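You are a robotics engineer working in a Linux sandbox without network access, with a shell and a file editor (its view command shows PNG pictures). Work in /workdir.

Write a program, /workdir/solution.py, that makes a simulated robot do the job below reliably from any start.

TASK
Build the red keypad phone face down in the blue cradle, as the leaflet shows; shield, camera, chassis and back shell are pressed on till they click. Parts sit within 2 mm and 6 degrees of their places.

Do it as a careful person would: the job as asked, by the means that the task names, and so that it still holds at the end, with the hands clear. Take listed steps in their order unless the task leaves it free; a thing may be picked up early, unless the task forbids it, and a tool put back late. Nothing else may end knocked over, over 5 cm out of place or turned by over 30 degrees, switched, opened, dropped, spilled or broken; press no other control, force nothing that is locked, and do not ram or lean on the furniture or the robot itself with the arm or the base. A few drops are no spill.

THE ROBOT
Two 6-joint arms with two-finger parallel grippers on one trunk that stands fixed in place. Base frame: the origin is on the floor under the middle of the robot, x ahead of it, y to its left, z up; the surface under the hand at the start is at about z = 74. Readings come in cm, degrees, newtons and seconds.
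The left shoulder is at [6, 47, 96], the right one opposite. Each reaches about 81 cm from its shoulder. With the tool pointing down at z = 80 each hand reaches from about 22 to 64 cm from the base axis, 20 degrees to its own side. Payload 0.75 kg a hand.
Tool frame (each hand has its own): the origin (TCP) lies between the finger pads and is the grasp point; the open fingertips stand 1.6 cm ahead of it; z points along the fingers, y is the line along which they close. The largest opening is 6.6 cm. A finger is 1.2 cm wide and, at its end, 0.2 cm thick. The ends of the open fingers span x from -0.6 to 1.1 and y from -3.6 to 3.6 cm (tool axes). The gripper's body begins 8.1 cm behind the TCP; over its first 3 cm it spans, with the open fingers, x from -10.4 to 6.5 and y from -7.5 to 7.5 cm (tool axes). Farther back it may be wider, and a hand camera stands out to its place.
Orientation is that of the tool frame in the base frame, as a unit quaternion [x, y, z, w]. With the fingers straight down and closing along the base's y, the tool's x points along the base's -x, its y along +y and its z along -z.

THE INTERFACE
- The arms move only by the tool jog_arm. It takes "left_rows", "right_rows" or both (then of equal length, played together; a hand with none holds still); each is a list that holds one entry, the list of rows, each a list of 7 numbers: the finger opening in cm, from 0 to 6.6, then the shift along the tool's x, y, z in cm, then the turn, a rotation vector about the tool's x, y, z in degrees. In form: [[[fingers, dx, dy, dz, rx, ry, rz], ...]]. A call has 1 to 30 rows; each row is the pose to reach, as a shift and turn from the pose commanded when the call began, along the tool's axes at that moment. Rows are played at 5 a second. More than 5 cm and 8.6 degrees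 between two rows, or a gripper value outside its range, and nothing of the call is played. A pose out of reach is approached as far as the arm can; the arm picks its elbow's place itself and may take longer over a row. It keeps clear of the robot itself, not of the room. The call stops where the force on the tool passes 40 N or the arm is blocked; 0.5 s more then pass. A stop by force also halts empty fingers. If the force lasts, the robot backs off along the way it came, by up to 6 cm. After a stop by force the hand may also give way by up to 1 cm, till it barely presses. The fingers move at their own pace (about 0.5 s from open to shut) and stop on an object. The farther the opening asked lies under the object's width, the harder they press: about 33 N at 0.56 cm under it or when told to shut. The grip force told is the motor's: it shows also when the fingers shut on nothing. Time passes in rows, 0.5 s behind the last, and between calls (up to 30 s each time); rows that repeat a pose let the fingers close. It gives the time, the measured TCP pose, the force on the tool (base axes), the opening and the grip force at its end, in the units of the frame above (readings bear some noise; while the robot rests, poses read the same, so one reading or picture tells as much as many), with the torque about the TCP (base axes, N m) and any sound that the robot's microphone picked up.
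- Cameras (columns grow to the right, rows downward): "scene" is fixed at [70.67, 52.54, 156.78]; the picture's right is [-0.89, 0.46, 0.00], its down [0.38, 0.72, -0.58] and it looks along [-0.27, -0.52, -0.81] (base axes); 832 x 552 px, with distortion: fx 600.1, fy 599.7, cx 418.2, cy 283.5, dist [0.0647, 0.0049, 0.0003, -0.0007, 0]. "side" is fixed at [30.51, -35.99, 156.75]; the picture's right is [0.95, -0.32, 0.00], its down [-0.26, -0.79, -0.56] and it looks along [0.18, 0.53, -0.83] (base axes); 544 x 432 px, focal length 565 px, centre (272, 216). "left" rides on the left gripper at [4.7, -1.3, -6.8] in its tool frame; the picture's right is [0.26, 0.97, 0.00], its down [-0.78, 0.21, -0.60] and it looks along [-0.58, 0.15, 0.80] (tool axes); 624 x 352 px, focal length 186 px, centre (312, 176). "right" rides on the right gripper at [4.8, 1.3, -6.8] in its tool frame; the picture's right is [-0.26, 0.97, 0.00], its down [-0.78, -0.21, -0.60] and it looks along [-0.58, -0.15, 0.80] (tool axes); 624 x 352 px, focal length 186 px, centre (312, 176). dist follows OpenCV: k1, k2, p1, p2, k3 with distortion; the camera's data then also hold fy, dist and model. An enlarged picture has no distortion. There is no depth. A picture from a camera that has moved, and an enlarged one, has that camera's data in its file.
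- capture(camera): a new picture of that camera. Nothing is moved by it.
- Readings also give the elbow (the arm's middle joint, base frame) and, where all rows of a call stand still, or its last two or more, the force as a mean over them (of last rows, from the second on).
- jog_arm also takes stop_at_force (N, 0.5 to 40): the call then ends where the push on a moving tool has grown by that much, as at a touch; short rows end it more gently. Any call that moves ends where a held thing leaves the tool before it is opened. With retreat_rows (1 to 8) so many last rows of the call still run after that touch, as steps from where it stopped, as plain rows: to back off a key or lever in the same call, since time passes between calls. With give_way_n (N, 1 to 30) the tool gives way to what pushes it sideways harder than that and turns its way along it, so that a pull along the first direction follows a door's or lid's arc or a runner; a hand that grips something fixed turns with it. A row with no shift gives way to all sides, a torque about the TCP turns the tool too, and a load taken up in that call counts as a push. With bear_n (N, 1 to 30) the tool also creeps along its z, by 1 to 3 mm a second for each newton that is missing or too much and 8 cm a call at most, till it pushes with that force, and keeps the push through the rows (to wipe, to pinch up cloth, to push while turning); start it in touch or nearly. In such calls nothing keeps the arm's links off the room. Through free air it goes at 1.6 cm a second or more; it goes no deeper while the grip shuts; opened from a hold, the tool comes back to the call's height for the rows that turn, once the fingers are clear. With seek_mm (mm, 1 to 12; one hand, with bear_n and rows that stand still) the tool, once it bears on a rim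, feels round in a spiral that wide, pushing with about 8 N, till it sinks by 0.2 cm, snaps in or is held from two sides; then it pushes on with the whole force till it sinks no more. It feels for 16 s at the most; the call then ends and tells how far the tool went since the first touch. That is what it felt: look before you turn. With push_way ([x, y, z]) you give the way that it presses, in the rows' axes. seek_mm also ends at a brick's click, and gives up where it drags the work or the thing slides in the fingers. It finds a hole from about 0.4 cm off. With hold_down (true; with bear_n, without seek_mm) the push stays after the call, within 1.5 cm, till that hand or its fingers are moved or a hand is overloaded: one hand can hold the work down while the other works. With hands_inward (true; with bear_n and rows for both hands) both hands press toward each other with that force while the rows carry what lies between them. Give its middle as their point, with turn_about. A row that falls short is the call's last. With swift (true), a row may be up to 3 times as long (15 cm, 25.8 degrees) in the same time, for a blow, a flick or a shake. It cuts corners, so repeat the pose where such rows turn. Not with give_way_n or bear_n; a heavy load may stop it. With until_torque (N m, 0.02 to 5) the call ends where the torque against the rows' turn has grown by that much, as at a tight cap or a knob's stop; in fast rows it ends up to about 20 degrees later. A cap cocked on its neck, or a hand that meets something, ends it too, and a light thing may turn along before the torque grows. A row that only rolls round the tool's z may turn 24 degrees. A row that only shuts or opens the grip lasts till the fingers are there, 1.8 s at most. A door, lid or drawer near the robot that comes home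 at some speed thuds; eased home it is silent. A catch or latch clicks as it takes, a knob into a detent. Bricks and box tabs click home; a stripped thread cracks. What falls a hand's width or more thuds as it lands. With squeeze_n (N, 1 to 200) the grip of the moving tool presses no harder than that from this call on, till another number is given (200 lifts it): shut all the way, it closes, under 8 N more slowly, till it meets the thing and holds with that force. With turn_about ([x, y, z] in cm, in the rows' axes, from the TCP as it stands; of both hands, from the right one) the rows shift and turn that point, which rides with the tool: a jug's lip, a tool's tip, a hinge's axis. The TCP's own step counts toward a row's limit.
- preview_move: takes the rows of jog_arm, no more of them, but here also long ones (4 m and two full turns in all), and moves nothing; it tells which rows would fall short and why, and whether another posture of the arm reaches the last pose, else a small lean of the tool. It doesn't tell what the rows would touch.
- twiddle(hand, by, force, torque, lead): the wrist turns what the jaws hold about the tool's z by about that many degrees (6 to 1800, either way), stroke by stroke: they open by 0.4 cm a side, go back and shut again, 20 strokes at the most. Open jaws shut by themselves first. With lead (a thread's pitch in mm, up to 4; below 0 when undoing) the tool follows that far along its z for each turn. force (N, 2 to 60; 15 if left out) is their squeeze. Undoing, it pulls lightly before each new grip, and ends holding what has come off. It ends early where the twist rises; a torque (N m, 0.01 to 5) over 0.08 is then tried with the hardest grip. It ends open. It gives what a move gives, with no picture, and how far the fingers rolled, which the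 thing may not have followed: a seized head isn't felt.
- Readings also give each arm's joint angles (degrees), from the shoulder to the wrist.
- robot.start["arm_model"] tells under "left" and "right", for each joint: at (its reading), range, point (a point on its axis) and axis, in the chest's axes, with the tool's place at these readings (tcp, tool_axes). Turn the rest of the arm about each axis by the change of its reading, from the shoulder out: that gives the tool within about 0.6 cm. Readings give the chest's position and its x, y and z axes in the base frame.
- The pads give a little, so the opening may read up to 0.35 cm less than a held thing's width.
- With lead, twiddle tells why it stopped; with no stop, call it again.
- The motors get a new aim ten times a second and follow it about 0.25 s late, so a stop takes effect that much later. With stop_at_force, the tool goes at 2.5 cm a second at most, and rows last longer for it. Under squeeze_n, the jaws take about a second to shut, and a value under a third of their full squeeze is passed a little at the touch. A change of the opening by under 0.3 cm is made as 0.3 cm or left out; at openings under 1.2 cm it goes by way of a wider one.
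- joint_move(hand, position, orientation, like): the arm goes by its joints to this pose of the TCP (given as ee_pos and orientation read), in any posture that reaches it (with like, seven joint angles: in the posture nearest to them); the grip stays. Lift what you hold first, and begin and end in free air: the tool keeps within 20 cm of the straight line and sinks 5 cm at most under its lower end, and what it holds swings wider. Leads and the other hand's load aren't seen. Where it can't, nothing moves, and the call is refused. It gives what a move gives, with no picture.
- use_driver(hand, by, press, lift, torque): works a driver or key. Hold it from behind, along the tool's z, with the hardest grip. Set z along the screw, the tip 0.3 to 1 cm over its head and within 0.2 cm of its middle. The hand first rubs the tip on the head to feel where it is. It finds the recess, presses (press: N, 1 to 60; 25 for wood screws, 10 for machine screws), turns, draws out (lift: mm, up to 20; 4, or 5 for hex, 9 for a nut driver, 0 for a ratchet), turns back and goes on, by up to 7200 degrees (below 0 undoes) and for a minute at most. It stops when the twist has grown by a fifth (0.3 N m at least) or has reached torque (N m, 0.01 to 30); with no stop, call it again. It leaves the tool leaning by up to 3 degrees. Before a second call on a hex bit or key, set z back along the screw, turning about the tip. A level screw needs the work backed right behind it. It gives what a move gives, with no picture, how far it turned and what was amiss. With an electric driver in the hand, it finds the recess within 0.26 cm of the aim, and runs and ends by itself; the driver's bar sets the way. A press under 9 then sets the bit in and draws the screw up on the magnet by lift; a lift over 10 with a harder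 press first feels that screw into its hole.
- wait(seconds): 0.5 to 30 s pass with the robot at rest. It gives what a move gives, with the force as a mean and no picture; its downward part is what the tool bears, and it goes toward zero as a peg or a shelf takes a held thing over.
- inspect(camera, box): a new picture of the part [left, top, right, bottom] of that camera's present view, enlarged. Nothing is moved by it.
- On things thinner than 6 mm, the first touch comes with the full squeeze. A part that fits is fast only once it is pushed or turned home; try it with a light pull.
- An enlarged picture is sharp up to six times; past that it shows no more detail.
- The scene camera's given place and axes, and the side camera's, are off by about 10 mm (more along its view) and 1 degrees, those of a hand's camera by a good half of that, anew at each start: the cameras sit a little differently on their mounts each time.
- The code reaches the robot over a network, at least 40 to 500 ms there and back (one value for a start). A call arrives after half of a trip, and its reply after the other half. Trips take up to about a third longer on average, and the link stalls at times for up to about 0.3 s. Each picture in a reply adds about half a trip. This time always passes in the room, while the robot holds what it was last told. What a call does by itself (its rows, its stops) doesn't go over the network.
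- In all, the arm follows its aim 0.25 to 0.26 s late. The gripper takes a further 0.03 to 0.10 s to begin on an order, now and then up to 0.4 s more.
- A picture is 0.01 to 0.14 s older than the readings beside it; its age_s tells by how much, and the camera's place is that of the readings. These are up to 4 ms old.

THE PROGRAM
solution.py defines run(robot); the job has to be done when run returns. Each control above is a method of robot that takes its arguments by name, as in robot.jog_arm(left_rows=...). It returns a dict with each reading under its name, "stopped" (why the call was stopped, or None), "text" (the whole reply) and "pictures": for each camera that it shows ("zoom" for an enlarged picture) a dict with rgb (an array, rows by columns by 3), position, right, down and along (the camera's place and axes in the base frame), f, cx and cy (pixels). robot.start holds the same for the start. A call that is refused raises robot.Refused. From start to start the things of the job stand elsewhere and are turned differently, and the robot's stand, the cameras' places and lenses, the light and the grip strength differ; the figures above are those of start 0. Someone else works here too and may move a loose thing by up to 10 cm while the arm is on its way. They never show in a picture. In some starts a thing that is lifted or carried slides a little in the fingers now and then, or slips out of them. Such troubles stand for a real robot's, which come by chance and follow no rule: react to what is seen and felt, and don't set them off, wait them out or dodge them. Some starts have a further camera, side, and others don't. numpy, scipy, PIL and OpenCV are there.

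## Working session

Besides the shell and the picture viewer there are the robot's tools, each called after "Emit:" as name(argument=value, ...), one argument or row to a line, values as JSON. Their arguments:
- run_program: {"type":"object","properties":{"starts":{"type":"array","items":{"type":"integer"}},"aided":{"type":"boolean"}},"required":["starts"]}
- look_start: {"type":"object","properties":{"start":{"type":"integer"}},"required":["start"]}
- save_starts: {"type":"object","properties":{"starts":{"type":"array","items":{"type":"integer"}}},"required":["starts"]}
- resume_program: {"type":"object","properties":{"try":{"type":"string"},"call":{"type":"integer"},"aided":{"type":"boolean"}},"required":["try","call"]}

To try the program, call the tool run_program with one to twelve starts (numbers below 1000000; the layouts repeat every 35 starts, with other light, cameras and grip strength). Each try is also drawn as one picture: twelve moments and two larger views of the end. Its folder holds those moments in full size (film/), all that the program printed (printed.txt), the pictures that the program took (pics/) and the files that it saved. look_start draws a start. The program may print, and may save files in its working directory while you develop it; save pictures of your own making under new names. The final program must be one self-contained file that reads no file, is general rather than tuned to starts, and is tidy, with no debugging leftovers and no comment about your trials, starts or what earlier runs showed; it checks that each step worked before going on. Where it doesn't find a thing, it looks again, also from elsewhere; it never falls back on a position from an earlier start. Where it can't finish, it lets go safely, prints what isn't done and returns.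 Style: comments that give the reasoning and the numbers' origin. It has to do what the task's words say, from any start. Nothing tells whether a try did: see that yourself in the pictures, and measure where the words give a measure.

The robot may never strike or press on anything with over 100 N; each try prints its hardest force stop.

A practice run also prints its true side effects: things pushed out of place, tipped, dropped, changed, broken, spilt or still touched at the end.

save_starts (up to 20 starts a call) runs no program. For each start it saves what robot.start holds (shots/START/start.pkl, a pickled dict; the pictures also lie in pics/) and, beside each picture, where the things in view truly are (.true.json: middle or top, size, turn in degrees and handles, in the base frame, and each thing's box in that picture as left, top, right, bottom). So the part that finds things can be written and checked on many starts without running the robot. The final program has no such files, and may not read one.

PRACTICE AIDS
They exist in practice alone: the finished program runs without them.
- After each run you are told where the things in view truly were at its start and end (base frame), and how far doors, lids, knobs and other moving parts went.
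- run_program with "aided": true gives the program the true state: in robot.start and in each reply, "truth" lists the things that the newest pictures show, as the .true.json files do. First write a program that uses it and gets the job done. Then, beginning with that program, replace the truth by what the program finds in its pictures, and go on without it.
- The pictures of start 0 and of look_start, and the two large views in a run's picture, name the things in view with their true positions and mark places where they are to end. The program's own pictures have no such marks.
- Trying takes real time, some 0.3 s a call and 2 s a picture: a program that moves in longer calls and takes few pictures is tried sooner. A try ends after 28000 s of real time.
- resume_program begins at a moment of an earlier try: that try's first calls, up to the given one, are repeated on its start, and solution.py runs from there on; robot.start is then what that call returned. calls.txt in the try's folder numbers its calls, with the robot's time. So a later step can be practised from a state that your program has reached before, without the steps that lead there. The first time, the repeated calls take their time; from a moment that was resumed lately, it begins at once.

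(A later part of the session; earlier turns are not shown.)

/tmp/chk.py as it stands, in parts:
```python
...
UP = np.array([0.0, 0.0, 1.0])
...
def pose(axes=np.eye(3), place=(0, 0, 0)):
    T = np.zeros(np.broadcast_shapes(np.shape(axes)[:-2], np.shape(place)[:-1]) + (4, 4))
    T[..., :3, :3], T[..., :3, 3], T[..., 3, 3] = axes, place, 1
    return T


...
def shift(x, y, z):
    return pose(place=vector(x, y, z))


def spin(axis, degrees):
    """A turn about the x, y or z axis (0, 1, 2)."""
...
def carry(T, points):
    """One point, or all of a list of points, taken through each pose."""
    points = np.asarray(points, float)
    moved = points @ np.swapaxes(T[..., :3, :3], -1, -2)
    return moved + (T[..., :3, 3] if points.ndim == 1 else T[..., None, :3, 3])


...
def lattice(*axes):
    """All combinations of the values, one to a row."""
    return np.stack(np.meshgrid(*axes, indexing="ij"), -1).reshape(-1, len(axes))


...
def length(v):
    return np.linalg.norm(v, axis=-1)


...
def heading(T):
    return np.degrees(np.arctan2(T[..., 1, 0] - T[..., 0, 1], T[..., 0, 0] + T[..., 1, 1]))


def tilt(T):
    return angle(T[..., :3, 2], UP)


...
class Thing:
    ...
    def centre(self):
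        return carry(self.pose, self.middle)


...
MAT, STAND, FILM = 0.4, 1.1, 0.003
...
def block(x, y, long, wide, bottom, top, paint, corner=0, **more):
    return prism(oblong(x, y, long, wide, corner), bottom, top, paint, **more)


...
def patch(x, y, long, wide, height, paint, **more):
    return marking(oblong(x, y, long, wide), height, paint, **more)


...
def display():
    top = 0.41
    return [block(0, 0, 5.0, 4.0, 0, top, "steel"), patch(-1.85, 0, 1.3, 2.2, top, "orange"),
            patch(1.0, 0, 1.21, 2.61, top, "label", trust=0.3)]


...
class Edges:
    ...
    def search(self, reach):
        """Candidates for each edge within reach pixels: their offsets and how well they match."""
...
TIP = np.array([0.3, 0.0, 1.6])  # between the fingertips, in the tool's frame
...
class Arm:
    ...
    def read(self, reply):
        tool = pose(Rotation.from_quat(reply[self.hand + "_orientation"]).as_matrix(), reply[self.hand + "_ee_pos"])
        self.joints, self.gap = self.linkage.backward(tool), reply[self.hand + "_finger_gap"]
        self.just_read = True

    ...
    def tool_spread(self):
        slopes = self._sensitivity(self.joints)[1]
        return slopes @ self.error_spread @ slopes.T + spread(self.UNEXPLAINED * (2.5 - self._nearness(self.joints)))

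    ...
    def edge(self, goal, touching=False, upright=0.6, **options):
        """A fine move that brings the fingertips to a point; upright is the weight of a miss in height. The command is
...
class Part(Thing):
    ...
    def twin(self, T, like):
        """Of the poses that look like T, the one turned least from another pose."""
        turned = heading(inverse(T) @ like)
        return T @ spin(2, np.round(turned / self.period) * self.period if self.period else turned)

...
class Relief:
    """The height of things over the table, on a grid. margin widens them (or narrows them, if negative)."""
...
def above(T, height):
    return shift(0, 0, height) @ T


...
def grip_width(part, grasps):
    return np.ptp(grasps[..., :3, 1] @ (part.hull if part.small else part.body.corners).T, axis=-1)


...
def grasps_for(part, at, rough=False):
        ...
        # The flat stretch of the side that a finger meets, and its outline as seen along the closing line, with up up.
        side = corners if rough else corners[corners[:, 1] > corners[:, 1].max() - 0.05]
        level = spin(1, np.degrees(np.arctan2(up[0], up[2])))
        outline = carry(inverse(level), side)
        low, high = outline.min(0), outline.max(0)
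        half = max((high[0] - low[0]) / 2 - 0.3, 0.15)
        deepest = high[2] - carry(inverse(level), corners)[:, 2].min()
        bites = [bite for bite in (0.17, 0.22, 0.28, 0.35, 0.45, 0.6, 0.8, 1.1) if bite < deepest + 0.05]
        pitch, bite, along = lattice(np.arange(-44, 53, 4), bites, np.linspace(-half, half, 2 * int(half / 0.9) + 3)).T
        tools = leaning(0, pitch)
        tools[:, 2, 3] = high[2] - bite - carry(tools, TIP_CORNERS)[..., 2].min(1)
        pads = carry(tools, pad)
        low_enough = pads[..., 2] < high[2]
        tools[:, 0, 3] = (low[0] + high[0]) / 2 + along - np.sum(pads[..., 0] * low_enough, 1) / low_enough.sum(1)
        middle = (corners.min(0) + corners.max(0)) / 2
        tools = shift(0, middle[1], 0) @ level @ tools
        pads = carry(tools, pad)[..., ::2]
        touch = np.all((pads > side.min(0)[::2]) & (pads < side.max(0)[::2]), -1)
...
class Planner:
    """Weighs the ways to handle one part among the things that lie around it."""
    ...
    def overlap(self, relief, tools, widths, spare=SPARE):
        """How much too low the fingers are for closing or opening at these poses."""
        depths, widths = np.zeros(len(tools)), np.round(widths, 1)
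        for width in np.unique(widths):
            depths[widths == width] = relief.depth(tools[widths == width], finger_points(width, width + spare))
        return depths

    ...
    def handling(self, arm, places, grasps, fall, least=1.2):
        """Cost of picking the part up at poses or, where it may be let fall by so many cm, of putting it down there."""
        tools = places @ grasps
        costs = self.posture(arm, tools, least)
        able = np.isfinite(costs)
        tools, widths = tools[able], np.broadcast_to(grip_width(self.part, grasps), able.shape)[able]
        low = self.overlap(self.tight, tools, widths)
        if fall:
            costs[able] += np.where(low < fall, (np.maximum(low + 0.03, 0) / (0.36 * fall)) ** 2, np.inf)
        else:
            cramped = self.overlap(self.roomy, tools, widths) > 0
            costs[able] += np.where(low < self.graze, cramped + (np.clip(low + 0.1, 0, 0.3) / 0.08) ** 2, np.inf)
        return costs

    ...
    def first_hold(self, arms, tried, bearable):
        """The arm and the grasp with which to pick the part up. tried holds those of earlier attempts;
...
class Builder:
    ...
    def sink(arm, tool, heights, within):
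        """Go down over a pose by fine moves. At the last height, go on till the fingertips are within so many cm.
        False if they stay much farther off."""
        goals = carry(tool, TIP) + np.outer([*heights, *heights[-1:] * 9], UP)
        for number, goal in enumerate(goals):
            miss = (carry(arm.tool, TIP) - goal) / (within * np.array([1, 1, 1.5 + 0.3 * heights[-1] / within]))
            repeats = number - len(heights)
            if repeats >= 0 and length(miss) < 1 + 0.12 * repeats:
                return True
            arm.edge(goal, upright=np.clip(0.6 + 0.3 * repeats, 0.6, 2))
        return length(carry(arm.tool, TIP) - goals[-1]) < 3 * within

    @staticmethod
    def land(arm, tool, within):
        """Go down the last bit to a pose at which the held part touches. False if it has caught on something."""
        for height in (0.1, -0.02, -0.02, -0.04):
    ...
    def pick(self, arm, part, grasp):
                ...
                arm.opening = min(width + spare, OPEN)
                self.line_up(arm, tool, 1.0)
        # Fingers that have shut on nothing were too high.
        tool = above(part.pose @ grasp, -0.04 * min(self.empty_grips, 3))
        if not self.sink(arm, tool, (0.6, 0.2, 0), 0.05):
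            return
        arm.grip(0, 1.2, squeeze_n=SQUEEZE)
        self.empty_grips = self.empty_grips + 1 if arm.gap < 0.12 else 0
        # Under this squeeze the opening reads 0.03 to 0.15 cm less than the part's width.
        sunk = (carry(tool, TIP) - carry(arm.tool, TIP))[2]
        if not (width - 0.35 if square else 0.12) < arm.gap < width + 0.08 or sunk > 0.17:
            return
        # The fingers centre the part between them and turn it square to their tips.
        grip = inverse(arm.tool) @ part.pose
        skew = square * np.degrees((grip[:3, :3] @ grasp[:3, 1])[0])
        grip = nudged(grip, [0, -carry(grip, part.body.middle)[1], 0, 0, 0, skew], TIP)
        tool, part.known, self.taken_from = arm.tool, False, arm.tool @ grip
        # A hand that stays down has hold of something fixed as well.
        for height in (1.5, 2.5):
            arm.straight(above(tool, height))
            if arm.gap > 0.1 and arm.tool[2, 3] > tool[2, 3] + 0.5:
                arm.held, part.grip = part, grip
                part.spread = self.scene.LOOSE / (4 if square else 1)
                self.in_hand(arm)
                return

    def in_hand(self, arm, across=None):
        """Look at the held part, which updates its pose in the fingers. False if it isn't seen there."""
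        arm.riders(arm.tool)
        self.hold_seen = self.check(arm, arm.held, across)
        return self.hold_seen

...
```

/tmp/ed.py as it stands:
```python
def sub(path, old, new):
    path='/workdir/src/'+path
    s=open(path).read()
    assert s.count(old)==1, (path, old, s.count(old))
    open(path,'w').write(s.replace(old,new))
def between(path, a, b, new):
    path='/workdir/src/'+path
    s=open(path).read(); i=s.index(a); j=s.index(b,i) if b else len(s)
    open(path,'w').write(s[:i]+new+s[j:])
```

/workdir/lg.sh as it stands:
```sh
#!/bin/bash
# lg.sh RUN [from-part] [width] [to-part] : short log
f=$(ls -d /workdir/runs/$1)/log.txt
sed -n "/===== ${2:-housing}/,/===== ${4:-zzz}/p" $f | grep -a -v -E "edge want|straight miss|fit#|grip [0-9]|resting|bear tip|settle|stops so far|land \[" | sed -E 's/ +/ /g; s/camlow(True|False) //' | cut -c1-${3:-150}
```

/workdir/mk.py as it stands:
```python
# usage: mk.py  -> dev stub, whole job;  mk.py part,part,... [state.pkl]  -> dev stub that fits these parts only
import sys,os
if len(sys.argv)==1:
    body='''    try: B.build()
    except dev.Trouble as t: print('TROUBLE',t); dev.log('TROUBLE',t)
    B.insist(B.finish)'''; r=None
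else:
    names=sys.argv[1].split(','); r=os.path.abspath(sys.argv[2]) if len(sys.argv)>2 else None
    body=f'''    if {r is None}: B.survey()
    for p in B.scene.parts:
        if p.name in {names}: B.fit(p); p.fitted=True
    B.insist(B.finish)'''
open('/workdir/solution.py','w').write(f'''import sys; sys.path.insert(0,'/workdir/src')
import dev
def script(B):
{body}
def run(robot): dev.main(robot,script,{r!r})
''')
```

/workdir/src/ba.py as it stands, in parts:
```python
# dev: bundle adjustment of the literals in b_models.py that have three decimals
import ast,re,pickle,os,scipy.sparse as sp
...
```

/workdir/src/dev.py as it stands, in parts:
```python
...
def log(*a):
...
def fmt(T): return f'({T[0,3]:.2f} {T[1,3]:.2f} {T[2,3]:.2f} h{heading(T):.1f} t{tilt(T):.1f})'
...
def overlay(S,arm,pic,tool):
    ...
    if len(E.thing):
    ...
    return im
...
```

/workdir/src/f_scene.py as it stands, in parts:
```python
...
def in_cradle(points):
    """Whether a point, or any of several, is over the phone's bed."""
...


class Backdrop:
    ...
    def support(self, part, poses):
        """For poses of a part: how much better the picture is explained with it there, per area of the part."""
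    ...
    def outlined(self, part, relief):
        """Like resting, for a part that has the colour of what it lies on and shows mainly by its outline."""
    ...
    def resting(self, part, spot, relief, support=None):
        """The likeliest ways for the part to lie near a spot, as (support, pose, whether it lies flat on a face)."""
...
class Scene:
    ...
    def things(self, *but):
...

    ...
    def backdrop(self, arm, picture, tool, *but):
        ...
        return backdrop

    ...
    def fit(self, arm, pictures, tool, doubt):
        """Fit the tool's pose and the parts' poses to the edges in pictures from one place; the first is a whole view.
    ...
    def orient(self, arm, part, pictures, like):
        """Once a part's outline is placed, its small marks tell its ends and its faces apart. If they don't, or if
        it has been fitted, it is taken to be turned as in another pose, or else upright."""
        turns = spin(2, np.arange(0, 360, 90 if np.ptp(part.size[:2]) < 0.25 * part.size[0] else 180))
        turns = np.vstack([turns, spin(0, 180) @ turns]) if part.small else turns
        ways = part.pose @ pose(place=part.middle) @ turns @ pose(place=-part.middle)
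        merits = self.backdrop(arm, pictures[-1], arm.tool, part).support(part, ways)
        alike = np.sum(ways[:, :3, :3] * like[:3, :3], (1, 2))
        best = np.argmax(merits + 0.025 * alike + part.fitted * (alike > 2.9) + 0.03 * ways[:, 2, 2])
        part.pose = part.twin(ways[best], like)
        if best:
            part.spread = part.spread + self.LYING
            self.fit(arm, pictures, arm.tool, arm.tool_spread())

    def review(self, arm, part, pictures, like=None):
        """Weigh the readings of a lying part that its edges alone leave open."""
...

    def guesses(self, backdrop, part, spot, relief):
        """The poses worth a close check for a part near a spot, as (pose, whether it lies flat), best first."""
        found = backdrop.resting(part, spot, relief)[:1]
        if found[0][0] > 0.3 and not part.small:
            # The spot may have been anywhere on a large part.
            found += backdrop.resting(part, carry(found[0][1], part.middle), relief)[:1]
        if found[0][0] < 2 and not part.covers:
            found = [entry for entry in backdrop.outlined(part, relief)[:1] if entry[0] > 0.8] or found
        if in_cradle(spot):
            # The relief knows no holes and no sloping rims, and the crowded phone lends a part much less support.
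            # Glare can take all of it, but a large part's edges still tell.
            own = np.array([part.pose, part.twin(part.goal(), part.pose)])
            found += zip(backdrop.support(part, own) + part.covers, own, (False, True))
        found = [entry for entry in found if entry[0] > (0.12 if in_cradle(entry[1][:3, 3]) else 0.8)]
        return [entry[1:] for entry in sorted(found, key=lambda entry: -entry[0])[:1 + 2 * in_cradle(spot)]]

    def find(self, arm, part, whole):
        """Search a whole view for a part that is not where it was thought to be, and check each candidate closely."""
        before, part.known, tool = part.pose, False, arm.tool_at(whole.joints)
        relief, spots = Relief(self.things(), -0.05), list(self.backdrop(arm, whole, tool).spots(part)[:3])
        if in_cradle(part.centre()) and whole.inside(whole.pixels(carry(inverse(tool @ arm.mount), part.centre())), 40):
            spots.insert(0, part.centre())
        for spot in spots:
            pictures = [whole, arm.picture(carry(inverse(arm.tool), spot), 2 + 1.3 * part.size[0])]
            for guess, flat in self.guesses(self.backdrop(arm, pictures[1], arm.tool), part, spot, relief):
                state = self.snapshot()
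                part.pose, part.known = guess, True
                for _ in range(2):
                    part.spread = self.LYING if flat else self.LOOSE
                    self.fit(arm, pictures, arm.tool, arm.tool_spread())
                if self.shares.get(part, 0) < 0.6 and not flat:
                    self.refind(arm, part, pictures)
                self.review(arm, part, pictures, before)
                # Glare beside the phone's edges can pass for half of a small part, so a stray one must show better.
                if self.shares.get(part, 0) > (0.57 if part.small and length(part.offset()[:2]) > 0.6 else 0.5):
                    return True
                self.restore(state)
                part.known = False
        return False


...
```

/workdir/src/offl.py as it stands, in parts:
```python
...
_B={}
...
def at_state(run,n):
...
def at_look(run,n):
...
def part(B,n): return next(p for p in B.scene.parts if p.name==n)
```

View /workdir/v/a.png

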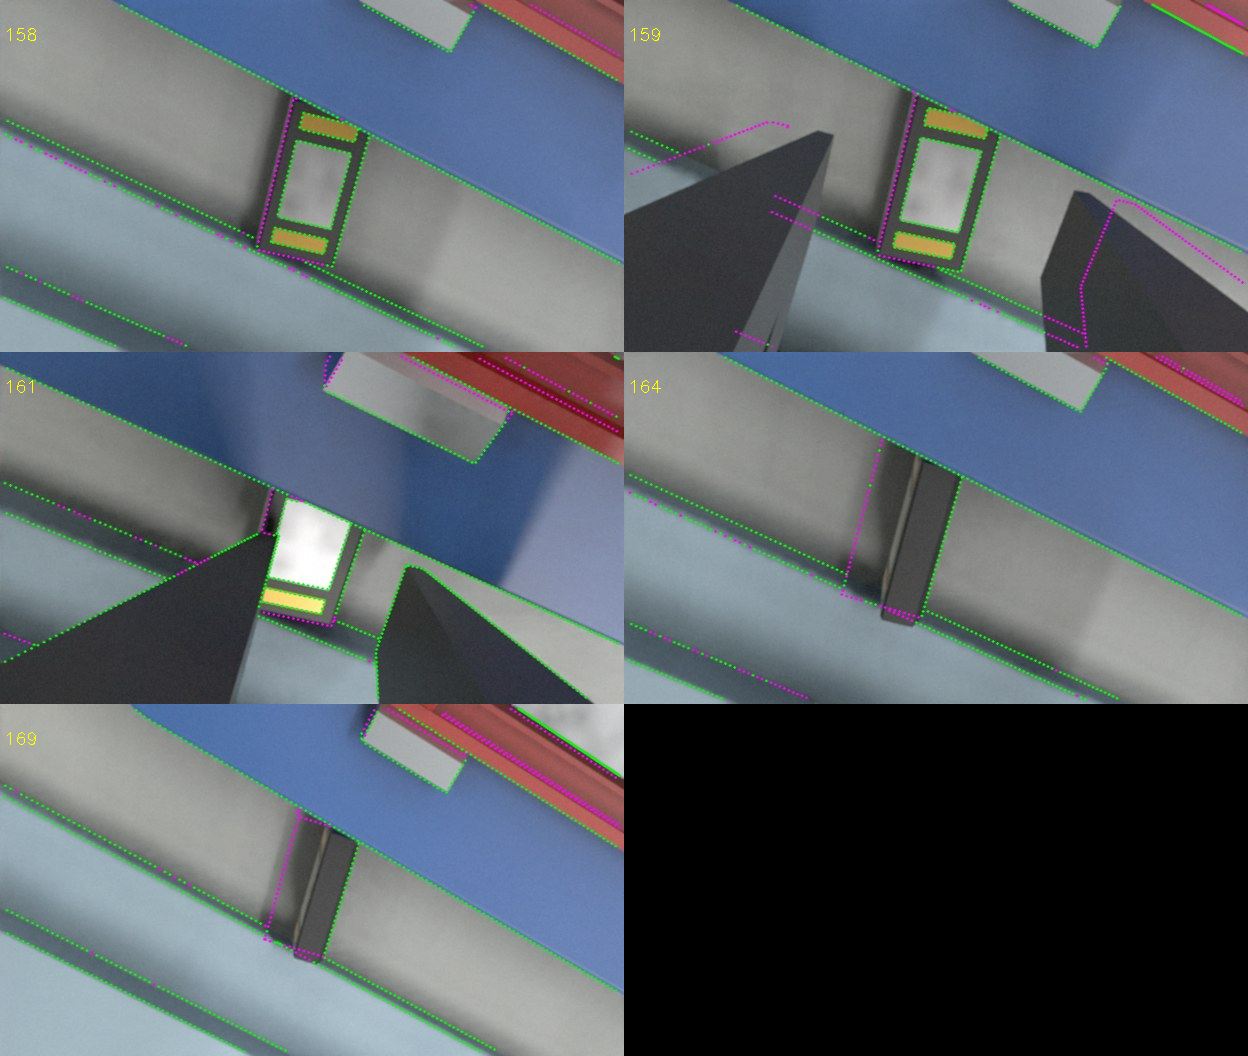

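```bash
cd /workdir && sed -n 356,362p runs/051_start10010/calls.txt | cut -c1-260; ./py - <<'EOF'
from offl import *
for n in (158,159,161):
    B,arm,pics,d=at_look('051_start10010',n)
    print(n,arm.gap,arm.opening,carry(arm.tool,TIP),heading(arm.tool),tilt(arm.tool))
B,arm,pics,d=at_look('051_start10010',159)
p=part(B,'earpiece'); P=Planner(B.scene,p)
tool=above(arm.tool,-1.3)
for s in (0.36,0.55,0.8,1.1,2.4):
    print(s,P.overlap(P.tight,tool[None],[0.9],s),P.overlap(P.roomy,tool[None],[0.9],s))
EOF
./lg.sh 051_start16325 camera 140 loudspeaker | head -50
```

```text
356 459.4 s inspect
357 462.0 s jog_arm
358 462.2 s capture
359 462.5 s inspect
360 464.9 s jog_arm
361 466.7 s jog_arm
362 468.4 s jog_arm
158 6.6 6.6 [4.13 5.3  3.09] 104.89502384709884 172.11024895811073
159 3.0 1.2600000000000002 [4.41 5.22 1.54] 109.72285731094979 172.00095465299515
161 1.21 1.2600000000000002 [3.93 5.76 0.59] 103.88063308153171 171.64640693150974
0.36 [0.48] [1.1]
0.55 [0.73] [1.1]
0.8 [0.94] [1.11]
1.1 [1.09] [1.11]
2.4 [1.11] [1.15]
[658 824] ===== camera
[658 824] PICK camera (-0.78 -27.66 0.42 h-2.0 t0.1) right lean8 room25.9 tip [-0. -0.08 0.16] z0.09 w1.20
[678 851] picked True True gap 1.12 vs plan [-0. 0.04 0.06 0.02 0.26 0.23]
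[678 851] PUT camera (-1.35 -9.74 0.53 h-61.8 t11.9) False room8.3
[681 856] DROPPED camera (0.25 -22.22 3.69 h-19.1 t4.5) gap 0.0
[681 856] hunt camera
[688 863] find camera True (1.99 -25.51 1.00 h-62.0 t89.8)
[688 863] PICK camera (1.99 -25.51 1.00 h-62.0 t89.8) right lean36 room13.7 tip [ 0.09 -0. 0.18] z-0.24 w1.20
[707 885] picked True True gap 1.12 vs plan [-0.04 -0. -0.04 0.75 -0.82 1.46]
[707 885] PUT camera (-2.37 -11.00 0.78 h-32.2 t39.0) False room5.9
[710 890] aim [-0.04 -0.11 2.89 -0.02 0.4 0.11] raised -0.0
[713 892] aim [-0.02 -0.25 0.94 -0.41 0.12 0.23] raised 0.0
[724 906] put done False False (-2.33 -10.99 0.84 h-31.7 t39.1) off [ 0.04 0.01 0.06 -0.53 0.22 0.25]
[724 906] hunt camera
[727 908] find camera True (-2.29 -11.13 0.40 h-30.4 t0.1)
[727 908] PICK camera (-2.29 -11.13 0.40 h-30.4 t0.1) left lean16 room6.8 tip [-0.13 0. 0.33] z0.19 w1.20
[745 939] picked True True gap 1.12 vs plan [-0.12 0.03 -0.11 -0.31 0.42 -0.11]
[745 939] PUT camera (4.77 -0.02 2.19 h0.3 t5.0) True room10.5
[748 943] aim [-0.13 0.24 2.81 0.43 0.71 0.43] raised 0.0
[751 945] aim [-0.17 0.07 1.12 -0.29 0.38 0.18] raised 0.0
[755 948] aim [ 0.01 -0.06 0.7 -0.31 0.77 0.07] raised -0.0
[768 963] put done True True (4.77 -0.06 2.14 h1.1 t0.1) off [-0.05 -0.05 -0. -0.15 0.16 0.83]
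[768 963] PRESS camera
[772 976] refind camera [ 0.18 0.12 0.15 8.19 -8.06 -2.19]
[777 985] TEXT heard: snap
[783 991] pressed [2, 0] off [-0.03 0.01 0. 0.06 -0.01 -2.16]
[783 991] ===== buzzer
[783 991] PICK buzzer (-5.52 -9.32 0.44 h-0.5 t0.3) left lean8 room6.9 tip [ 0.02 -0.13 0.17] z0.10 w1.19
[804 1017] picked True True gap 1.08 vs plan [ 0.01 -0.09 -0.04 -0.23 0.78 -0.19]
[804 1017] PUT buzzer (-4.63 -1.32 2.15 h-40.0 t0.1) True room17.1
[807 1023] DROPPED buzzer (-4.64 -1.62 4.92 h-38.2 t0.1) gap 0.0
[807 1023] hunt buzzer
[815 1030] find buzzer True (-4.46 -3.91 1.39 h-37.4 t0.1)
[815 1030] PICK buzzer (-4.46 -3.91 1.39 h-37.4 t0.1) left lean0 room11.9 tip [ 0.03 -0.05 0.15] z0.15 w1.19
[834 1055] picked False True gap 1.55
[834 1055] hunt buzzer
[838 1059] find buzzer True (-4.46 -3.86 1.39 h-37.3 t0.0)
[838 1059] PICK buzzer (-4.46 -3.86 1.39 h-37.3 t0.0) left lean0 room11.7 tip [ 0.15 -0.12 0.15] z0.15 w1.20
[859 1083] picked True True gap 1.08 vs plan [ 0.01 0.03 -0.08 0.43 0.69 -0.49]
[859 1083] PUT buzzer (-4.67 -1.33 2.14 h59.8 t0.1) True room15.9
[863 1094] aim [-0.07 0.15 2.75 0.51 -0.31 -0. ] raised 0.11
[866 1097] aim [0.01 0.18 1.17 0.42 0.13 0. ] raised 0.12
[870 1100] aim [-0.04 0.08 0.44 0.59 0.09 0. ] raised 0.12
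[881 1112] put done True True (-4.71 -1.34 2.12 h60.3 t0.3) off [-0.01 -0.01 0.01 -0.05 0.07 0. ]
[881 1112] ===== chassis
[881 1112] confirm
[887 1115] confirmed True None board:0.68[-0.04 -0. -0.01] buzzer:0.56[-0.02 -0.02 0.01]
[887 1115] PICK chassis (6.50 18.98 1.11 h0.4 t0.4) left lean16 room20.9 tip [ 0.1 -0. 0.27] z0.14 w5.40
[902 1134] picked True True gap 5.33 vs plan [ 0.03 0.01 0.05 -0.2 -0.12 0.12]
[902 1134] PUT chassis (0.06 -0.01 1.81 h0.1 t0.4) True room19.9
```

```bash
cd /workdir && grep -a -E "TEXT|pressed|confirmed" runs/051_start16325/log.txt | sed -E 's/ +/ /g' | cut -c1-260; echo; ./lg.sh 051_start16325 keypad 140 earpiece | tail -12; echo; ./lg.sh 051_start10711 shield 120 camera | grep -v ORIENT | awk 'NR<12 || /True|PICK|PUT/' | head -32
```

```text
[520 642] confirmed True None housing:0.65[-0.01 -0.04 0.04] display:0.81[ 0.04 -0. -0.02] keypad:0.85[-0.03 0.01 -0.01] earpiece:0.64[ 0.05 0.01 -0.01] microphone:0.81[-0. -0.02 -0. ]
[652 818] TEXT heard: snap
[658 824] pressed [1, 0] off [-0.01 0. -0. 0.09 0.16 -0.16]
[777 985] TEXT heard: snap
[783 991] pressed [2, 0] off [-0.03 0.01 0. 0.06 -0.01 -2.16]
[887 1115] confirmed True None board:0.68[-0.04 -0. -0.01] buzzer:0.56[-0.02 -0.02 0.01]
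[938 1183] TEXT heard: snap
[939 1184] TEXT heard: pop
[940 1186] TEXT heard: snap
[944 1189] pressed [3, 0] off [-0.05 -0.01 -0. -0.13 -0.26 -0.03]
[966 1230] TEXT left hand out of reach, approached as far as the arm can: row 4 (row 4: joint 2 at its end (1 is at the shoulder); short by 0.4 cm and 1.0 degrees)
[967 1231] TEXT left hand out of reach, approached as far as the arm can: row 1 (row 1: joint 2 at its end (1 is at the shoulder); short by 1.9 cm and 6.0 degrees)
[1208 1530] confirmed True None chassis:0.81[-0.01 0.02 -0.01] loudspeaker:0.64[-0.04 0.04 0.01] lamp:0.86[ 0.02 -0.01 0.01] battery:0.74[0.01 0.02 0. ]
[1257 1597] confirmed True None chassis:0.85[-0.02 0.03 -0.01] loudspeaker:0.78[0. 0.02 0.01] lamp:0.85[-0. -0.02 0.01] battery:0.82[0. 0.02 0. ]
[1316 1686] TEXT heard: snap
[1322 1692] pressed [4, 0] off [-0.08 -0.02 0. -0.26 -0.19 -0.06]
[1326 1695] confirmed True None shell:0.78[-0.06 -0.02 0. ]

[328 431] picked True True gap 4.34 vs plan [ 0.05 0.01 0.02 -0.67 0.35 -0.02]
[328 431] PUT keypad (-2.91 -0.05 1.44 h-0.0 t0.2) True room15.4
[331 434] aim [-0.03 -0.14 3.01 0.1 -0.15 -0.14] raised 0.07
[334 436] aim [-0.01 0.15 1.16 0.09 0.31 -0.04] raised 0.08
[340 441] aim [-0.06 0.06 0.79 0.32 0.62 -0.06] raised 0.07
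[347 447] aim [0.02 0.07 0.07 0.08 0.15 0. ] raised 0.07
[350 449] aim [ 0.17 -0.08 0.57 -0.24 -0.21 -0.03] raised 0.07
[357 455] aim [ 0.06 -0.07 0.11 -0.6 -0.58 0.02] raised 0.07
[360 457] aim [ 0.12 -0.13 0.55 -0.69 -0.73 -0. ] raised 0.08
[367 463] aim [-0.02 0.04 0.01 -1.11 -1.16 0.05] raised 0.07
[374 471] put done True True (-2.94 -0.00 1.45 h0.1 t0.2) off [-0.03 0.03 -0. -0.32 0.08 0.1 ]
[374 471] ===== earpiece

[460 525] ===== shield
[460 525] PICK shield (-6.25 -13.40 1.09 h-15.2 t0.4) right lean4 room27.2 tip [0. 0.04 0.17] z0.14 w1.80
[475 548] picked True True gap 1.76 vs plan [ 0.01 0.05 0. -1.41 -0.17 0.18]
[475 548] PUT shield (-2.81 0.02 2.13 h0.1 t0.1) True room11.5
[478 554] DROPPED shield (-2.86 -1.49 4.66 h-2.0 t0.1) gap 0.0
[478 554] hunt shield
[488 560] find shield False (-2.86 -1.49 4.66 h-2.0 t0.1)
[494 567] find shield False (-2.86 -1.49 4.66 h-2.0 t0.1)
[500 575] find shield False (-2.86 -1.49 4.66 h-2.0 t0.1)
[505 583] find shield False (-2.86 -1.49 4.66 h-2.0 t0.1)
[511 589] find shield False (-2.86 -1.49 4.66 h-2.0 t0.1)
[611 754] find shield True (-4.82 -5.46 1.28 h39.0 t138.7)
[614 758] find shield True (-4.81 -5.44 1.10 h-2.9 t140.9)
[614 758] PICK shield (-4.81 -5.44 1.10 h-2.9 t140.9) left lean40 room12.8 tip [-0. -0.84 -0.2 ] z-0.71 w1.80
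[633 788] picked False True gap 2.21
[643 806] find shield True (-4.90 -5.40 1.11 h-0.5 t140.7)
[643 806] PICK shield (-4.90 -5.40 1.11 h-0.5 t140.7) left lean48 room13.3 tip [-0. -0.87 -0.27] z-0.76 w1.80
[664 837] picked True True gap 1.76 vs plan [-0. 0.09 -0.19 1.29 -0.17 -0.67]
[664 837] PUT shield (-0.62 25.36 1.46 h-72.0 t54.0) False room24.7
[681 858] find shield True (-1.02 25.22 0.40 h-72.0 t0.1)
[681 858] PICK shield (-1.02 25.22 0.40 h-72.0 t0.1) left lean12 room23.0 tip [0. 0.85 0.19] z0.09 w1.80
[704 884] picked True True gap 1.76 vs plan [ 0.01 0. -0.01 -0.95 0.03 0.33]
[704 884] PUT shield (-2.79 0.01 2.13 h0.3 t0.3) True room6.5
[733 912] put done True True (-2.78 0.02 2.13 h0.2 t0.3) off [-0.03 0.05 0. 0.09 0. -0.25]
```

```bash
cd /workdir && cat > /tmp/st.py <<'EOF'
import glob,re,numpy as np
bands=[];ev=[]
for f in glob.glob('/workdir/runs/0[45][149]_start*/log.txt'):
    ctx=None;run=0;rec=None
    for l in open(f,errors='ignore'):
        if 'PICK' in l or 'PUT' in l or 'PRESS' in l: ctx=re.sub(' +',' ',l.strip())[:34]; run=0; rec=None
        m=re.search(r'band \[(.*)\]',l)
        if m: bands.append(np.array(m[1].split(),float))
        m=re.search(r'edge want \[(.*?)\] miss \[(.*?)\]',l)
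        if m:
            w,s=np.array(m[1].split(),float),np.array(m[2].split(),float)
            prog=-w[2]-s[2]
            if s[2]>0.3 and prog<0.1:
                run+=1
                if run==2: rec=[f.split('/')[3],ctx,2,'']; ev.append(rec)
                if run>2: rec[2]=run
            else: run=0
        elif rec and re.search('picked|put done|land|pressed|STOPPED',l) and not rec[3]: rec[3]=re.sub(' +',' ',l.strip())[:50]
b=np.abs(np.array(bands)); print(len(b),np.percentile(b,[50,95,99,99.9],axis=0).round(2))
print(len(ev))
for e in ev: print(*e)
EOF
python3 /tmp/st.py
```

```text
3757 [[0.01 0.07 0.1  0.06 0.08 0.07]
 [0.04 0.22 0.36 0.22 0.26 0.23]
 [0.07 0.4  0.52 0.33 0.37 0.32]
 [0.18 1.03 0.65 0.43 0.5  0.46]]
19
051_start10010 [352 445] PICK earpiece (4.29 5.40 7 [368 475] STOPPED stopped in row 2 (left hand): th
051_start10010 [636 878] PICK earpiece (4.96 5.47 8 [653 899] STOPPED stopped in row 2 (left hand): th
041_start92 [1012 1372] PUT battery (0.37 0.07 2 [1062 1426] land [0.05 0.06 0.08]
049_start2107 [619 821] PUT camera (4.71 -0.02 2 2 [658 875] land CAUGHT [-0.09 -0.12 0.25]
051_start11412 [554 966] PICK buzzer (-6.31 -7.05 11 [572 1000] picked False True gap 1.51
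051_start13515 [494 626] PICK shield (-3.01 -12.0 2 [513 662] picked False True gap 2.89
041_start103 [163 211] PUT display (1.96 -0.03  2 [266 312] land CAUGHT [ 0.07 -0.02 0.36]
041_start103 [163 211] PUT display (1.96 -0.03  2 [303 348] land [ 0.05 -0.01 0.18]
041_start103 [495 526] PUT keypad (-2.89 0.03 1 2 [531 557] land [ 0.02 -0.03 0.12]
041_start47 [160 229] PUT display (1.98 -0.03  3 [201 280] land CAUGHT [ 0.11 -0.09 0.36]
041_start48 [109 132] PUT housing (0.00 0.00 1 3 [159 181] land CAUGHT [ 0.05 -0.12 0.34]
041_start48 [717 720] PUT display (1.91 -0.02  2 [772 769] land [-0.03 0.05 0.17]
041_start48 [1224 1283] PUT chassis (-0.04 -0. 3 [1243 1300] land CAUGHT [ 0.09 -0.12 0.29]
041_start48 [1224 1283] PUT chassis (-0.04 -0. 3 [1268 1323] land CAUGHT [ 0.15 -0.12 0.41]
041_start52 [389 425] PICK earpiece (-3.53 20. 2 [408 450] picked False True gap 2.82
041_start108 [1091 1604] PUT chassis (-0.04 0.0 3 [1109 1628] land CAUGHT [ 0.07 -0.03 0.39]
041_start100 [744 974] PUT buzzer (-4.70 -1.37  2 [764 996] land CAUGHT [0.09 0.07 0.23]
041_start61 [535 684] PUT board (-0.01 0.02 2. 2 [563 716] land CAUGHT [0.12 0.14 0.29]
041_start61 [826 1065] PUT board (0.00 -0.00 2 2 [848 1094] land [-0.04 -0.09 0.02]
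```

```bash
cd /workdir && ./py - <<'EOF'
from ed import *
between('f_scene.py','    def guesses(self','    def find(self','''    def guesses(self, backdrop, part, spot, relief):
        """Yields the poses worth a close check for a part near a spot, as (pose, whether it lies flat), best first."""
        found = backdrop.resting(part, spot, relief)[:1]
        if found[0][0] > 0.3 and not part.small:
            # The spot may have been anywhere on a large part.
            found += backdrop.resting(part, carry(found[0][1], part.middle), relief)[:1]
        faint = part.small and found[0][0] < 2
        if in_cradle(spot):
            # The relief knows no holes and no sloping rims, and the crowded phone lends a part much less support.
            # Glare can take all of it, but a large part's edges still tell.
            own = np.array([part.pose, part.twin(part.goal(), part.pose)])
            found += zip(backdrop.support(part, own) + part.covers, own, (False, True))
        found = [entry for entry in found if entry[0] > (0.12 if in_cradle(entry[1][:3, 3]) else 0.8)]
        yield from (entry[1:] for entry in sorted(found, key=lambda entry: -entry[0])[:1 + 2 * in_cradle(spot)])
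        if faint:
            yield from (entry[1:] for entry in backdrop.outlined(part, relief)[:1] if entry[0] > 0.8)

''')
sub('b_models.py','''            patch(1.0, 0, 1.21, 2.61, top, "label", trust=0.3)]''','''            patch(1.0, 0, 1.21, 2.61, top, "label", trust=0.3), block(0, 0, 4.5, 3.5, 0, -FILM, "lens", flat=True)]''')
sub('h_job.py','''        False if they stay much farther off."""
        goals = carry(tool, TIP) + np.outer([*heights, *heights[-1:] * 9], UP)
        for number, goal in enumerate(goals):
            miss = (carry(arm.tool, TIP) - goal) / (within * np.array([1, 1, 1.5 + 0.3 * heights[-1] / within]))
            repeats = number - len(heights)
            if repeats >= 0 and length(miss) < 1 + 0.12 * repeats:
                return True
            arm.edge(goal, upright=np.clip(0.6 + 0.3 * repeats, 0.6, 2))
''','''        False if they stay much farther off."""
        goals, stalls = carry(tool, TIP) + np.outer([*heights, *heights[-1:] * 9], UP), 0
        for number, goal in enumerate(goals):
            tip, repeats = carry(arm.tool, TIP), number - len(heights)
            miss = (tip - goal) / (within * np.array([1, 1, 1.5 + 0.3 * heights[-1] / within]))
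            if repeats >= 0 and length(miss) < 1 + 0.12 * repeats:
                return True
            arm.edge(goal, upright=np.clip(0.6 + 0.3 * repeats, 0.6, 2))
            # Friction in the joints can swallow one move; fingers that stay 3 mm too high twice rest on something.
            stalls = stalls + 1 if carry(arm.tool, TIP)[2] > max(goal[2] + 0.3, tip[2] - 0.1) else 0
            if stalls == 2:
                return False
''')
sub('h_job.py','''        # Under this squeeze the opening reads 0.03 to 0.15 cm less than the part's width.
        sunk = (carry(tool, TIP) - carry(arm.tool, TIP))[2]
''','''        # Under this squeeze the opening reads 0.03 to 0.15 cm less than the part's width. A small part that proves
        # thinner lies otherwise than it seemed. Outside the phone it is lifted anyway, to be laid where it shows well.
        misread = square and part.small and arm.gap < width - 0.35 and not in_cradle(part.centre())
        square, sunk = square and not misread, (carry(tool, TIP) - carry(arm.tool, TIP))[2]
''')
sub('h_job.py','''                self.in_hand(arm)
                return
''','''                self.hold_seen = self.in_hand(arm) and not misread
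                return
''')
sub('g_plan.py','''            cramped = self.overlap(self.roomy, tools, widths) > 0
''','''            # The way down strays by up to 2 mm, and a finger that meets a high wall sticks to it.
            near = self.overlap(self.roomy, tools, widths)
            cramped = (near > 0) + 3 * np.clip(near - 0.25, 0, 1)
''')
EOF
python3 build.py /tmp/chk.py
./py - <<'EOF'
from offl import *
import dev
# display underside: fit size offline and see whether it is found
for n in (134,143):
    B,arm,pics,d=at_look('051_start12113',n); S=B.scene; p=part(B,'display'); p.known=False
    bd=S.backdrop(arm,pics[1],arm.tool); rel=Relief(S.things(),-0.05)
    for g,flat in S.guesses(bd,p,np.array([-8,19.4,.4]),rel):
        p.pose,p.known=g,True
        for _ in range(2):
            p.spread=S.LYING if flat else S.LOOSE; t=S.fit(arm,pics,arm.tool,arm.tool_spread())
        print(n,dev.fmt(g),flat,'->',dev.fmt(p.pose),S.shares[p])
    cv2.imwrite(f'/tmp/d{n}.png',dev.overlay(S,arm,pics[1],t))
B,arm,pics,d=at_look('051_start12113',61); S=B.scene; p=part(B,'display'); p.known=False
bd=S.backdrop(arm,pics[1],arm.tool); rel=Relief(S.things(),-0.05)
print([(round(v,2),dev.fmt(T)) for v,T,_ in bd.resting(p,np.array([-5.4,27,1.1]),rel)])
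cv2.imwrite('/workdir/v/a.png',np.hstack([cv2.imread(f'/tmp/d{n}.png') for n in (134,143)]))
# the channel grasp
B=at_state('051_start10010',352); p=part(B,'earpiece')
for k in range(4):
    P=Planner(B.scene,p); arm,g=P.first_hold(B.arms,[],9); t=p.pose@g; w=grip_width(p,g)
    print(arm.hand,180-tilt(t),t[2,0]<0,carry(t,TIP),w,P.overlap(P.tight,t[None],[w]),P.overlap(P.roomy,t[None],[w]))
EOF
```

```text
twice: []
undefined: set()
2245 lines; too long: []
134 (-7.97 19.37 0.80 h-131.8 t12.5) False -> (-7.88 19.36 0.70 h-129.0 t14.1) 0.3929938800226342
143 (-7.85 19.24 0.82 h-129.6 t11.0) False -> (-7.89 19.37 0.68 h-128.7 t13.1) 0.36052418684419635
[(np.float64(2.02), '(-6.06 26.76 1.10 h-0.4 t0.0)'), (np.float64(1.31), '(-5.91 26.77 1.10 h-179.8 t0.0)'), (np.float64(1.19), '(-6.03 26.85 1.23 h0.9 t4.8)'), (np.float64(0.45), '(-5.65 26.77 1.11 h-179.5 t0.4)'), (np.float64(-0.55), '(-5.96 26.80 1.51 h-90.0 t180.0)'), (np.float64(-0.55), '(-5.96 26.80 1.51 h0.0 t180.0)')]
left 8.005905757559901 False [4.31 5.31 0.19] 0.9000000000000001 [-0.12] [1.13]
left 8.005905757559901 False [4.31 5.31 0.19] 0.9000000000000001 [-0.12] [1.13]
left 8.005905757559901 False [4.31 5.31 0.19] 0.9000000000000001 [-0.12] [1.13]
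left 8.005905757559901 False [4.31 5.31 0.19] 0.9000000000000001 [-0.12] [1.13]
```

View /workdir/v/a.png

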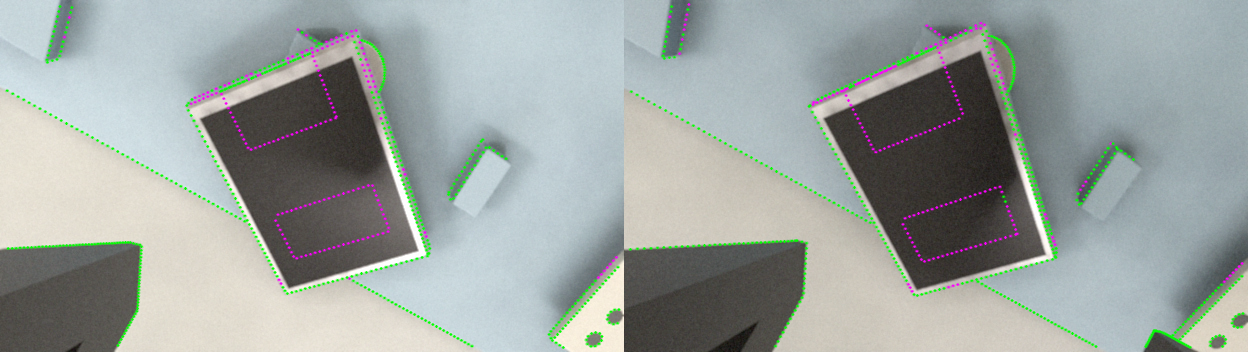

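```bash
cd /workdir && ./py - <<'EOF'
from ed import *
sub('f_scene.py','''        turns = np.vstack([turns, spin(0, 180) @ turns]) if part.small else turns
''','''        turns = turns if part.covers else np.vstack([turns, spin(0, 180) @ turns])
''')
sub('f_scene.py','''        best = np.argmax(merits + 0.025 * alike + part.fitted * (alike > 2.9) + 0.03 * ways[:, 2, 2])
''','''        # It takes a lot to turn a flat part over.
        habit = 0.025 * alike + part.fitted * (alike > 2.9) + (0.03 if part.small else 0.15) * ways[:, 2, 2]
        best = np.argmax(merits + habit)
''')
sub('g_plan.py','''        pitch, bite, along = lattice(np.arange(-44, 53, 4), bites, np.linspace(-half, half, 2 * int(half / 0.9) + 3)).T
''','''        stations = np.linspace(-half, half, 2 * int(half / (0.35 if part.small else 0.9)) + 3)
        pitch, bite, along = lattice(np.arange(-44, 53, 4), bites, stations).T
''')
EOF
python3 build.py /tmp/chk.py
./py - <<'EOF'
from offl import *
import dev,time
for n in (134,143):
    B,arm,pics,d=at_look('051_start12113',n); S=B.scene; p=part(B,'display'); p.known=False
    bd=S.backdrop(arm,pics[1],arm.tool); rel=Relief(S.things(),-0.05); before=p.pose
    for g,flat in S.guesses(bd,p,np.array([-8,19.4,.4]),rel):
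        p.pose,p.known=g,True
        for _ in range(2):
            p.spread=S.LYING if flat else S.LOOSE; t=S.fit(arm,pics,arm.tool,arm.tool_spread())
        S.review(arm,p,pics,shift(0,0,0))
        print(n,dev.fmt(g),flat,'->',dev.fmt(p.pose),S.shares[p])
    cv2.imwrite(f'/tmp/d{n}.png',dev.overlay(S,arm,pics[1],t))
cv2.imwrite('/workdir/v/a.png',np.hstack([cv2.imread(f'/tmp/d{n}.png') for n in (134,143)]))
B=at_state('051_start10010',352); p=part(B,'earpiece')
for k in range(2):
    t0=time.time();P=Planner(B.scene,p); arm,g=P.first_hold(B.arms,[],9); t=p.pose@g; w=grip_width(p,g)
    print(arm.hand,180-tilt(t),t[2,0]<0,carry(t,TIP),w,P.overlap(P.tight,t[None],[w]),P.overlap(P.roomy,t[None],[w]),time.time()-t0)
# margin of upright against flipped, for flat parts in all saved looks of some runs
import glob,re
res={}
for run in ['049_start2107','049_start9139','051_start12814','051_start17028','051_start15622','051_start17733','051_start14216','051_start13515']:
    L=open(f'/workdir/runs/{run}/log.txt',errors='ignore').read().split('\n'); cur=None
    for l in L:
        if '=====' in l: cur=l.split()[-1]
        m=re.search(r'fit#(\d+) .* (displ|keypa|batte)0',l)
        if m and cur in('display','keypad','battery') and 'grip' not in l and cur[:5] in l:
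            B,arm,pics,d=at_look(run,int(m[1])); p=part(B,cur)
            if len(pics)<2 or not p.known: continue
            t=B.scene.fit(arm,pics,d['tool'],d['doubt'])
            if B.scene.shares.get(p,0)<0.45: continue
            turns=spin(2,np.array([0,180.])); turns=np.vstack([turns,spin(0,180)@turns])
            ways=p.pose@pose(place=p.middle)@turns@pose(place=-p.middle)
            m_=B.scene.backdrop(arm,pics[-1],t,p).support(p,ways)
            res.setdefault(cur,[]).append(m_[0]-m_[2:].max())
for k,v in res.items(): print(k,len(v),np.sort(v)[:6].round(2),np.median(v).round(2))
EOF
```

```text
twice: []
undefined: set()
2248 lines; too long: []
134 (-7.97 19.37 0.80 h-131.8 t12.5) False -> (-8.00 19.28 1.08 h-59.9 t168.0) 0.6357163670595454
143 (-7.85 19.24 0.82 h-129.6 t11.0) False -> (-7.98 19.28 1.13 h-59.1 t167.4) 0.631132788901477
left 4.0118563639911144 False [4.23 5.63 0.27] 0.9000000000000001 [-0.18] [0.17] 0.14102554321289062
left 4.0118563639911144 False [4.23 5.63 0.27] 0.9000000000000001 [-0.18] [0.17] 0.15261507034301758
display 40 [1.68 1.69 1.69 1.75 1.76 1.77] 2.1
keypad 46 [1.41 1.71 1.86 2.24 2.37 2.45] 2.89
battery 36 [0.15 0.17 0.18 0.18 0.18 0.18] 0.44
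```

View /workdir/v/a.png

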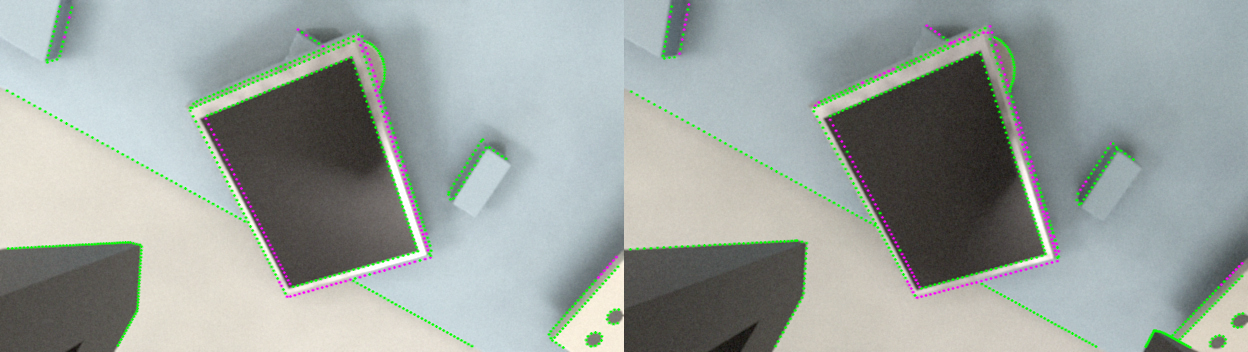

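```bash
cd /workdir && sed -i 's/block(0, 0, 4.5, 3.5, 0, -FILM/block(0, 0, 4.6, 3.6, 0, -FILM/' src/b_models.py && python3 mk.py earpiece runs/051_start10010/state_352.pkl
```

```text
(no output)
```

Emit:
resume_program(
  try="051_start10010",
  call=352,
)

```text
start 10010: the program ran to its end; ended at 538 s after 68 calls; force stops 0; side effects: none; picture: runs/052_start10010/film.png
truly, at the start (base frame, cm): front housing middle [53.0, 22.0, 75.6], turned -90.0 degrees; display module middle [40.3, 38.5, 75.3], turned -90.0 degrees; rubber keypad middle [40.5, 22.0, 75.4], turned -90.0 degrees; earpiece capsule middle [44.2, 27.2, 74.6], turned -84.0 degrees; blue microphone middle [39.7, -5.8, 74.6], turned -101.0 degrees; green main board middle [53.0, 2.0, 75.3], turned -90.0 degrees; brass buzzer motor middle [44.9, 3.8, 74.6], turned -85.0 degrees; round loudspeaker middle [49.7, 37.2, 74.7], turned -84.0 degrees; white torch lamp middle [39.9, 31.5, 74.7], turned -92.0 degrees; yellow battery middle [40.3, -12.4, 75.4], turned -86.0 degrees; processor shield middle [40.5, -1.3, 75.3], turned -90.0 degrees; camera module middle [54.1, -15.0, 74.9], turned -112.0 degrees; grey chassis middle [53.0, 31.0, 75.7], turned -90.0 degrees; red back shell middle [53.0, -7.0, 75.5], turned -90.0 degrees; stage clip middle [40.3, -26.0, 75.8], turned -90.0 degrees; microscope column middle [57.0, -24.8, 83.3], turned -90.0 degrees
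truly, at the end (base frame, cm): front housing middle [46.5, 12.0, 75.9], turned -90.0 degrees; display module middle [48.4, 12.0, 75.8], turned -90.0 degrees; rubber keypad middle [43.6, 12.0, 75.7], turned -90.0 degrees; earpiece capsule middle [51.8, 12.1, 75.8], turned -88.0 degrees; blue microphone middle [39.7, -5.8, 74.6], turned -101.0 degrees; green main board middle [53.0, 2.0, 75.3], turned -90.0 degrees; brass buzzer motor middle [44.9, 3.8, 74.6], turned -85.0 degrees; round loudspeaker middle [49.7, 37.2, 74.7], turned -84.0 degrees; white torch lamp middle [39.9, 31.5, 74.7], turned -92.0 degrees; yellow battery middle [40.3, -12.4, 75.4], turned -86.0 degrees; processor shield middle [40.5, -1.3, 75.3], turned -90.0 degrees; camera module middle [54.1, -15.0, 74.9], turned -112.0 degrees; grey chassis middle [53.0, 31.0, 75.7], turned -90.0 degrees; red back shell middle [53.0, -7.0, 75.5], turned -90.0 degrees; stage plate middle [40.5, -40.0, 74.9], turned -90.0 degrees; stage clip middle [40.3, -31.5, 75.8], turned -90.0 degrees
calls 420 t 538 real 119 cpu 8 stops [] fitted 4
```

```bash
cd /workdir && ./lg.sh 052_start10010 earpiece 130 | head -20; python3 mk.py earpiece runs/051_start10010/state_397.pkl
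```

```text
[352 0] ===== earpiece
[352 0] PICK earpiece (4.29 5.40 0.00 h13.3 t0.3) left lean4 room22.4 tip [0. 0.24 0.27] z0.23 w0.90
[371 474] picked False True gap 1.36
[371 474] PICK earpiece (4.29 5.42 0.00 h13.4 t0.5) left lean8 room23.0 tip [0. 0.16 0.31] z0.23 w0.90
[391 502] picked True True gap 0.82 vs plan [-0.02 -0.06 -0. 0.61 -0.17 0.06]
[391 502] PUT earpiece (5.26 0.04 1.66 h-0.3 t5.1) True room11.3
[394 506] aim [ 0.02 -0.04 2.89 -0.11 -0.04 -0.11] raised 0.08
[397 509] aim [-0.04 0.09 1.19 0.41 -0.19 0.24] raised 0.08
[401 512] aim [-0.06 -0.03 0.85 0.73 0.06 0.38] raised 0.08
[419 531] put done True True (5.29 0.07 1.57 h1.8 t0.4) off [ 0.01 -0. 0.01 -0.04 -0.08 1.65]
```

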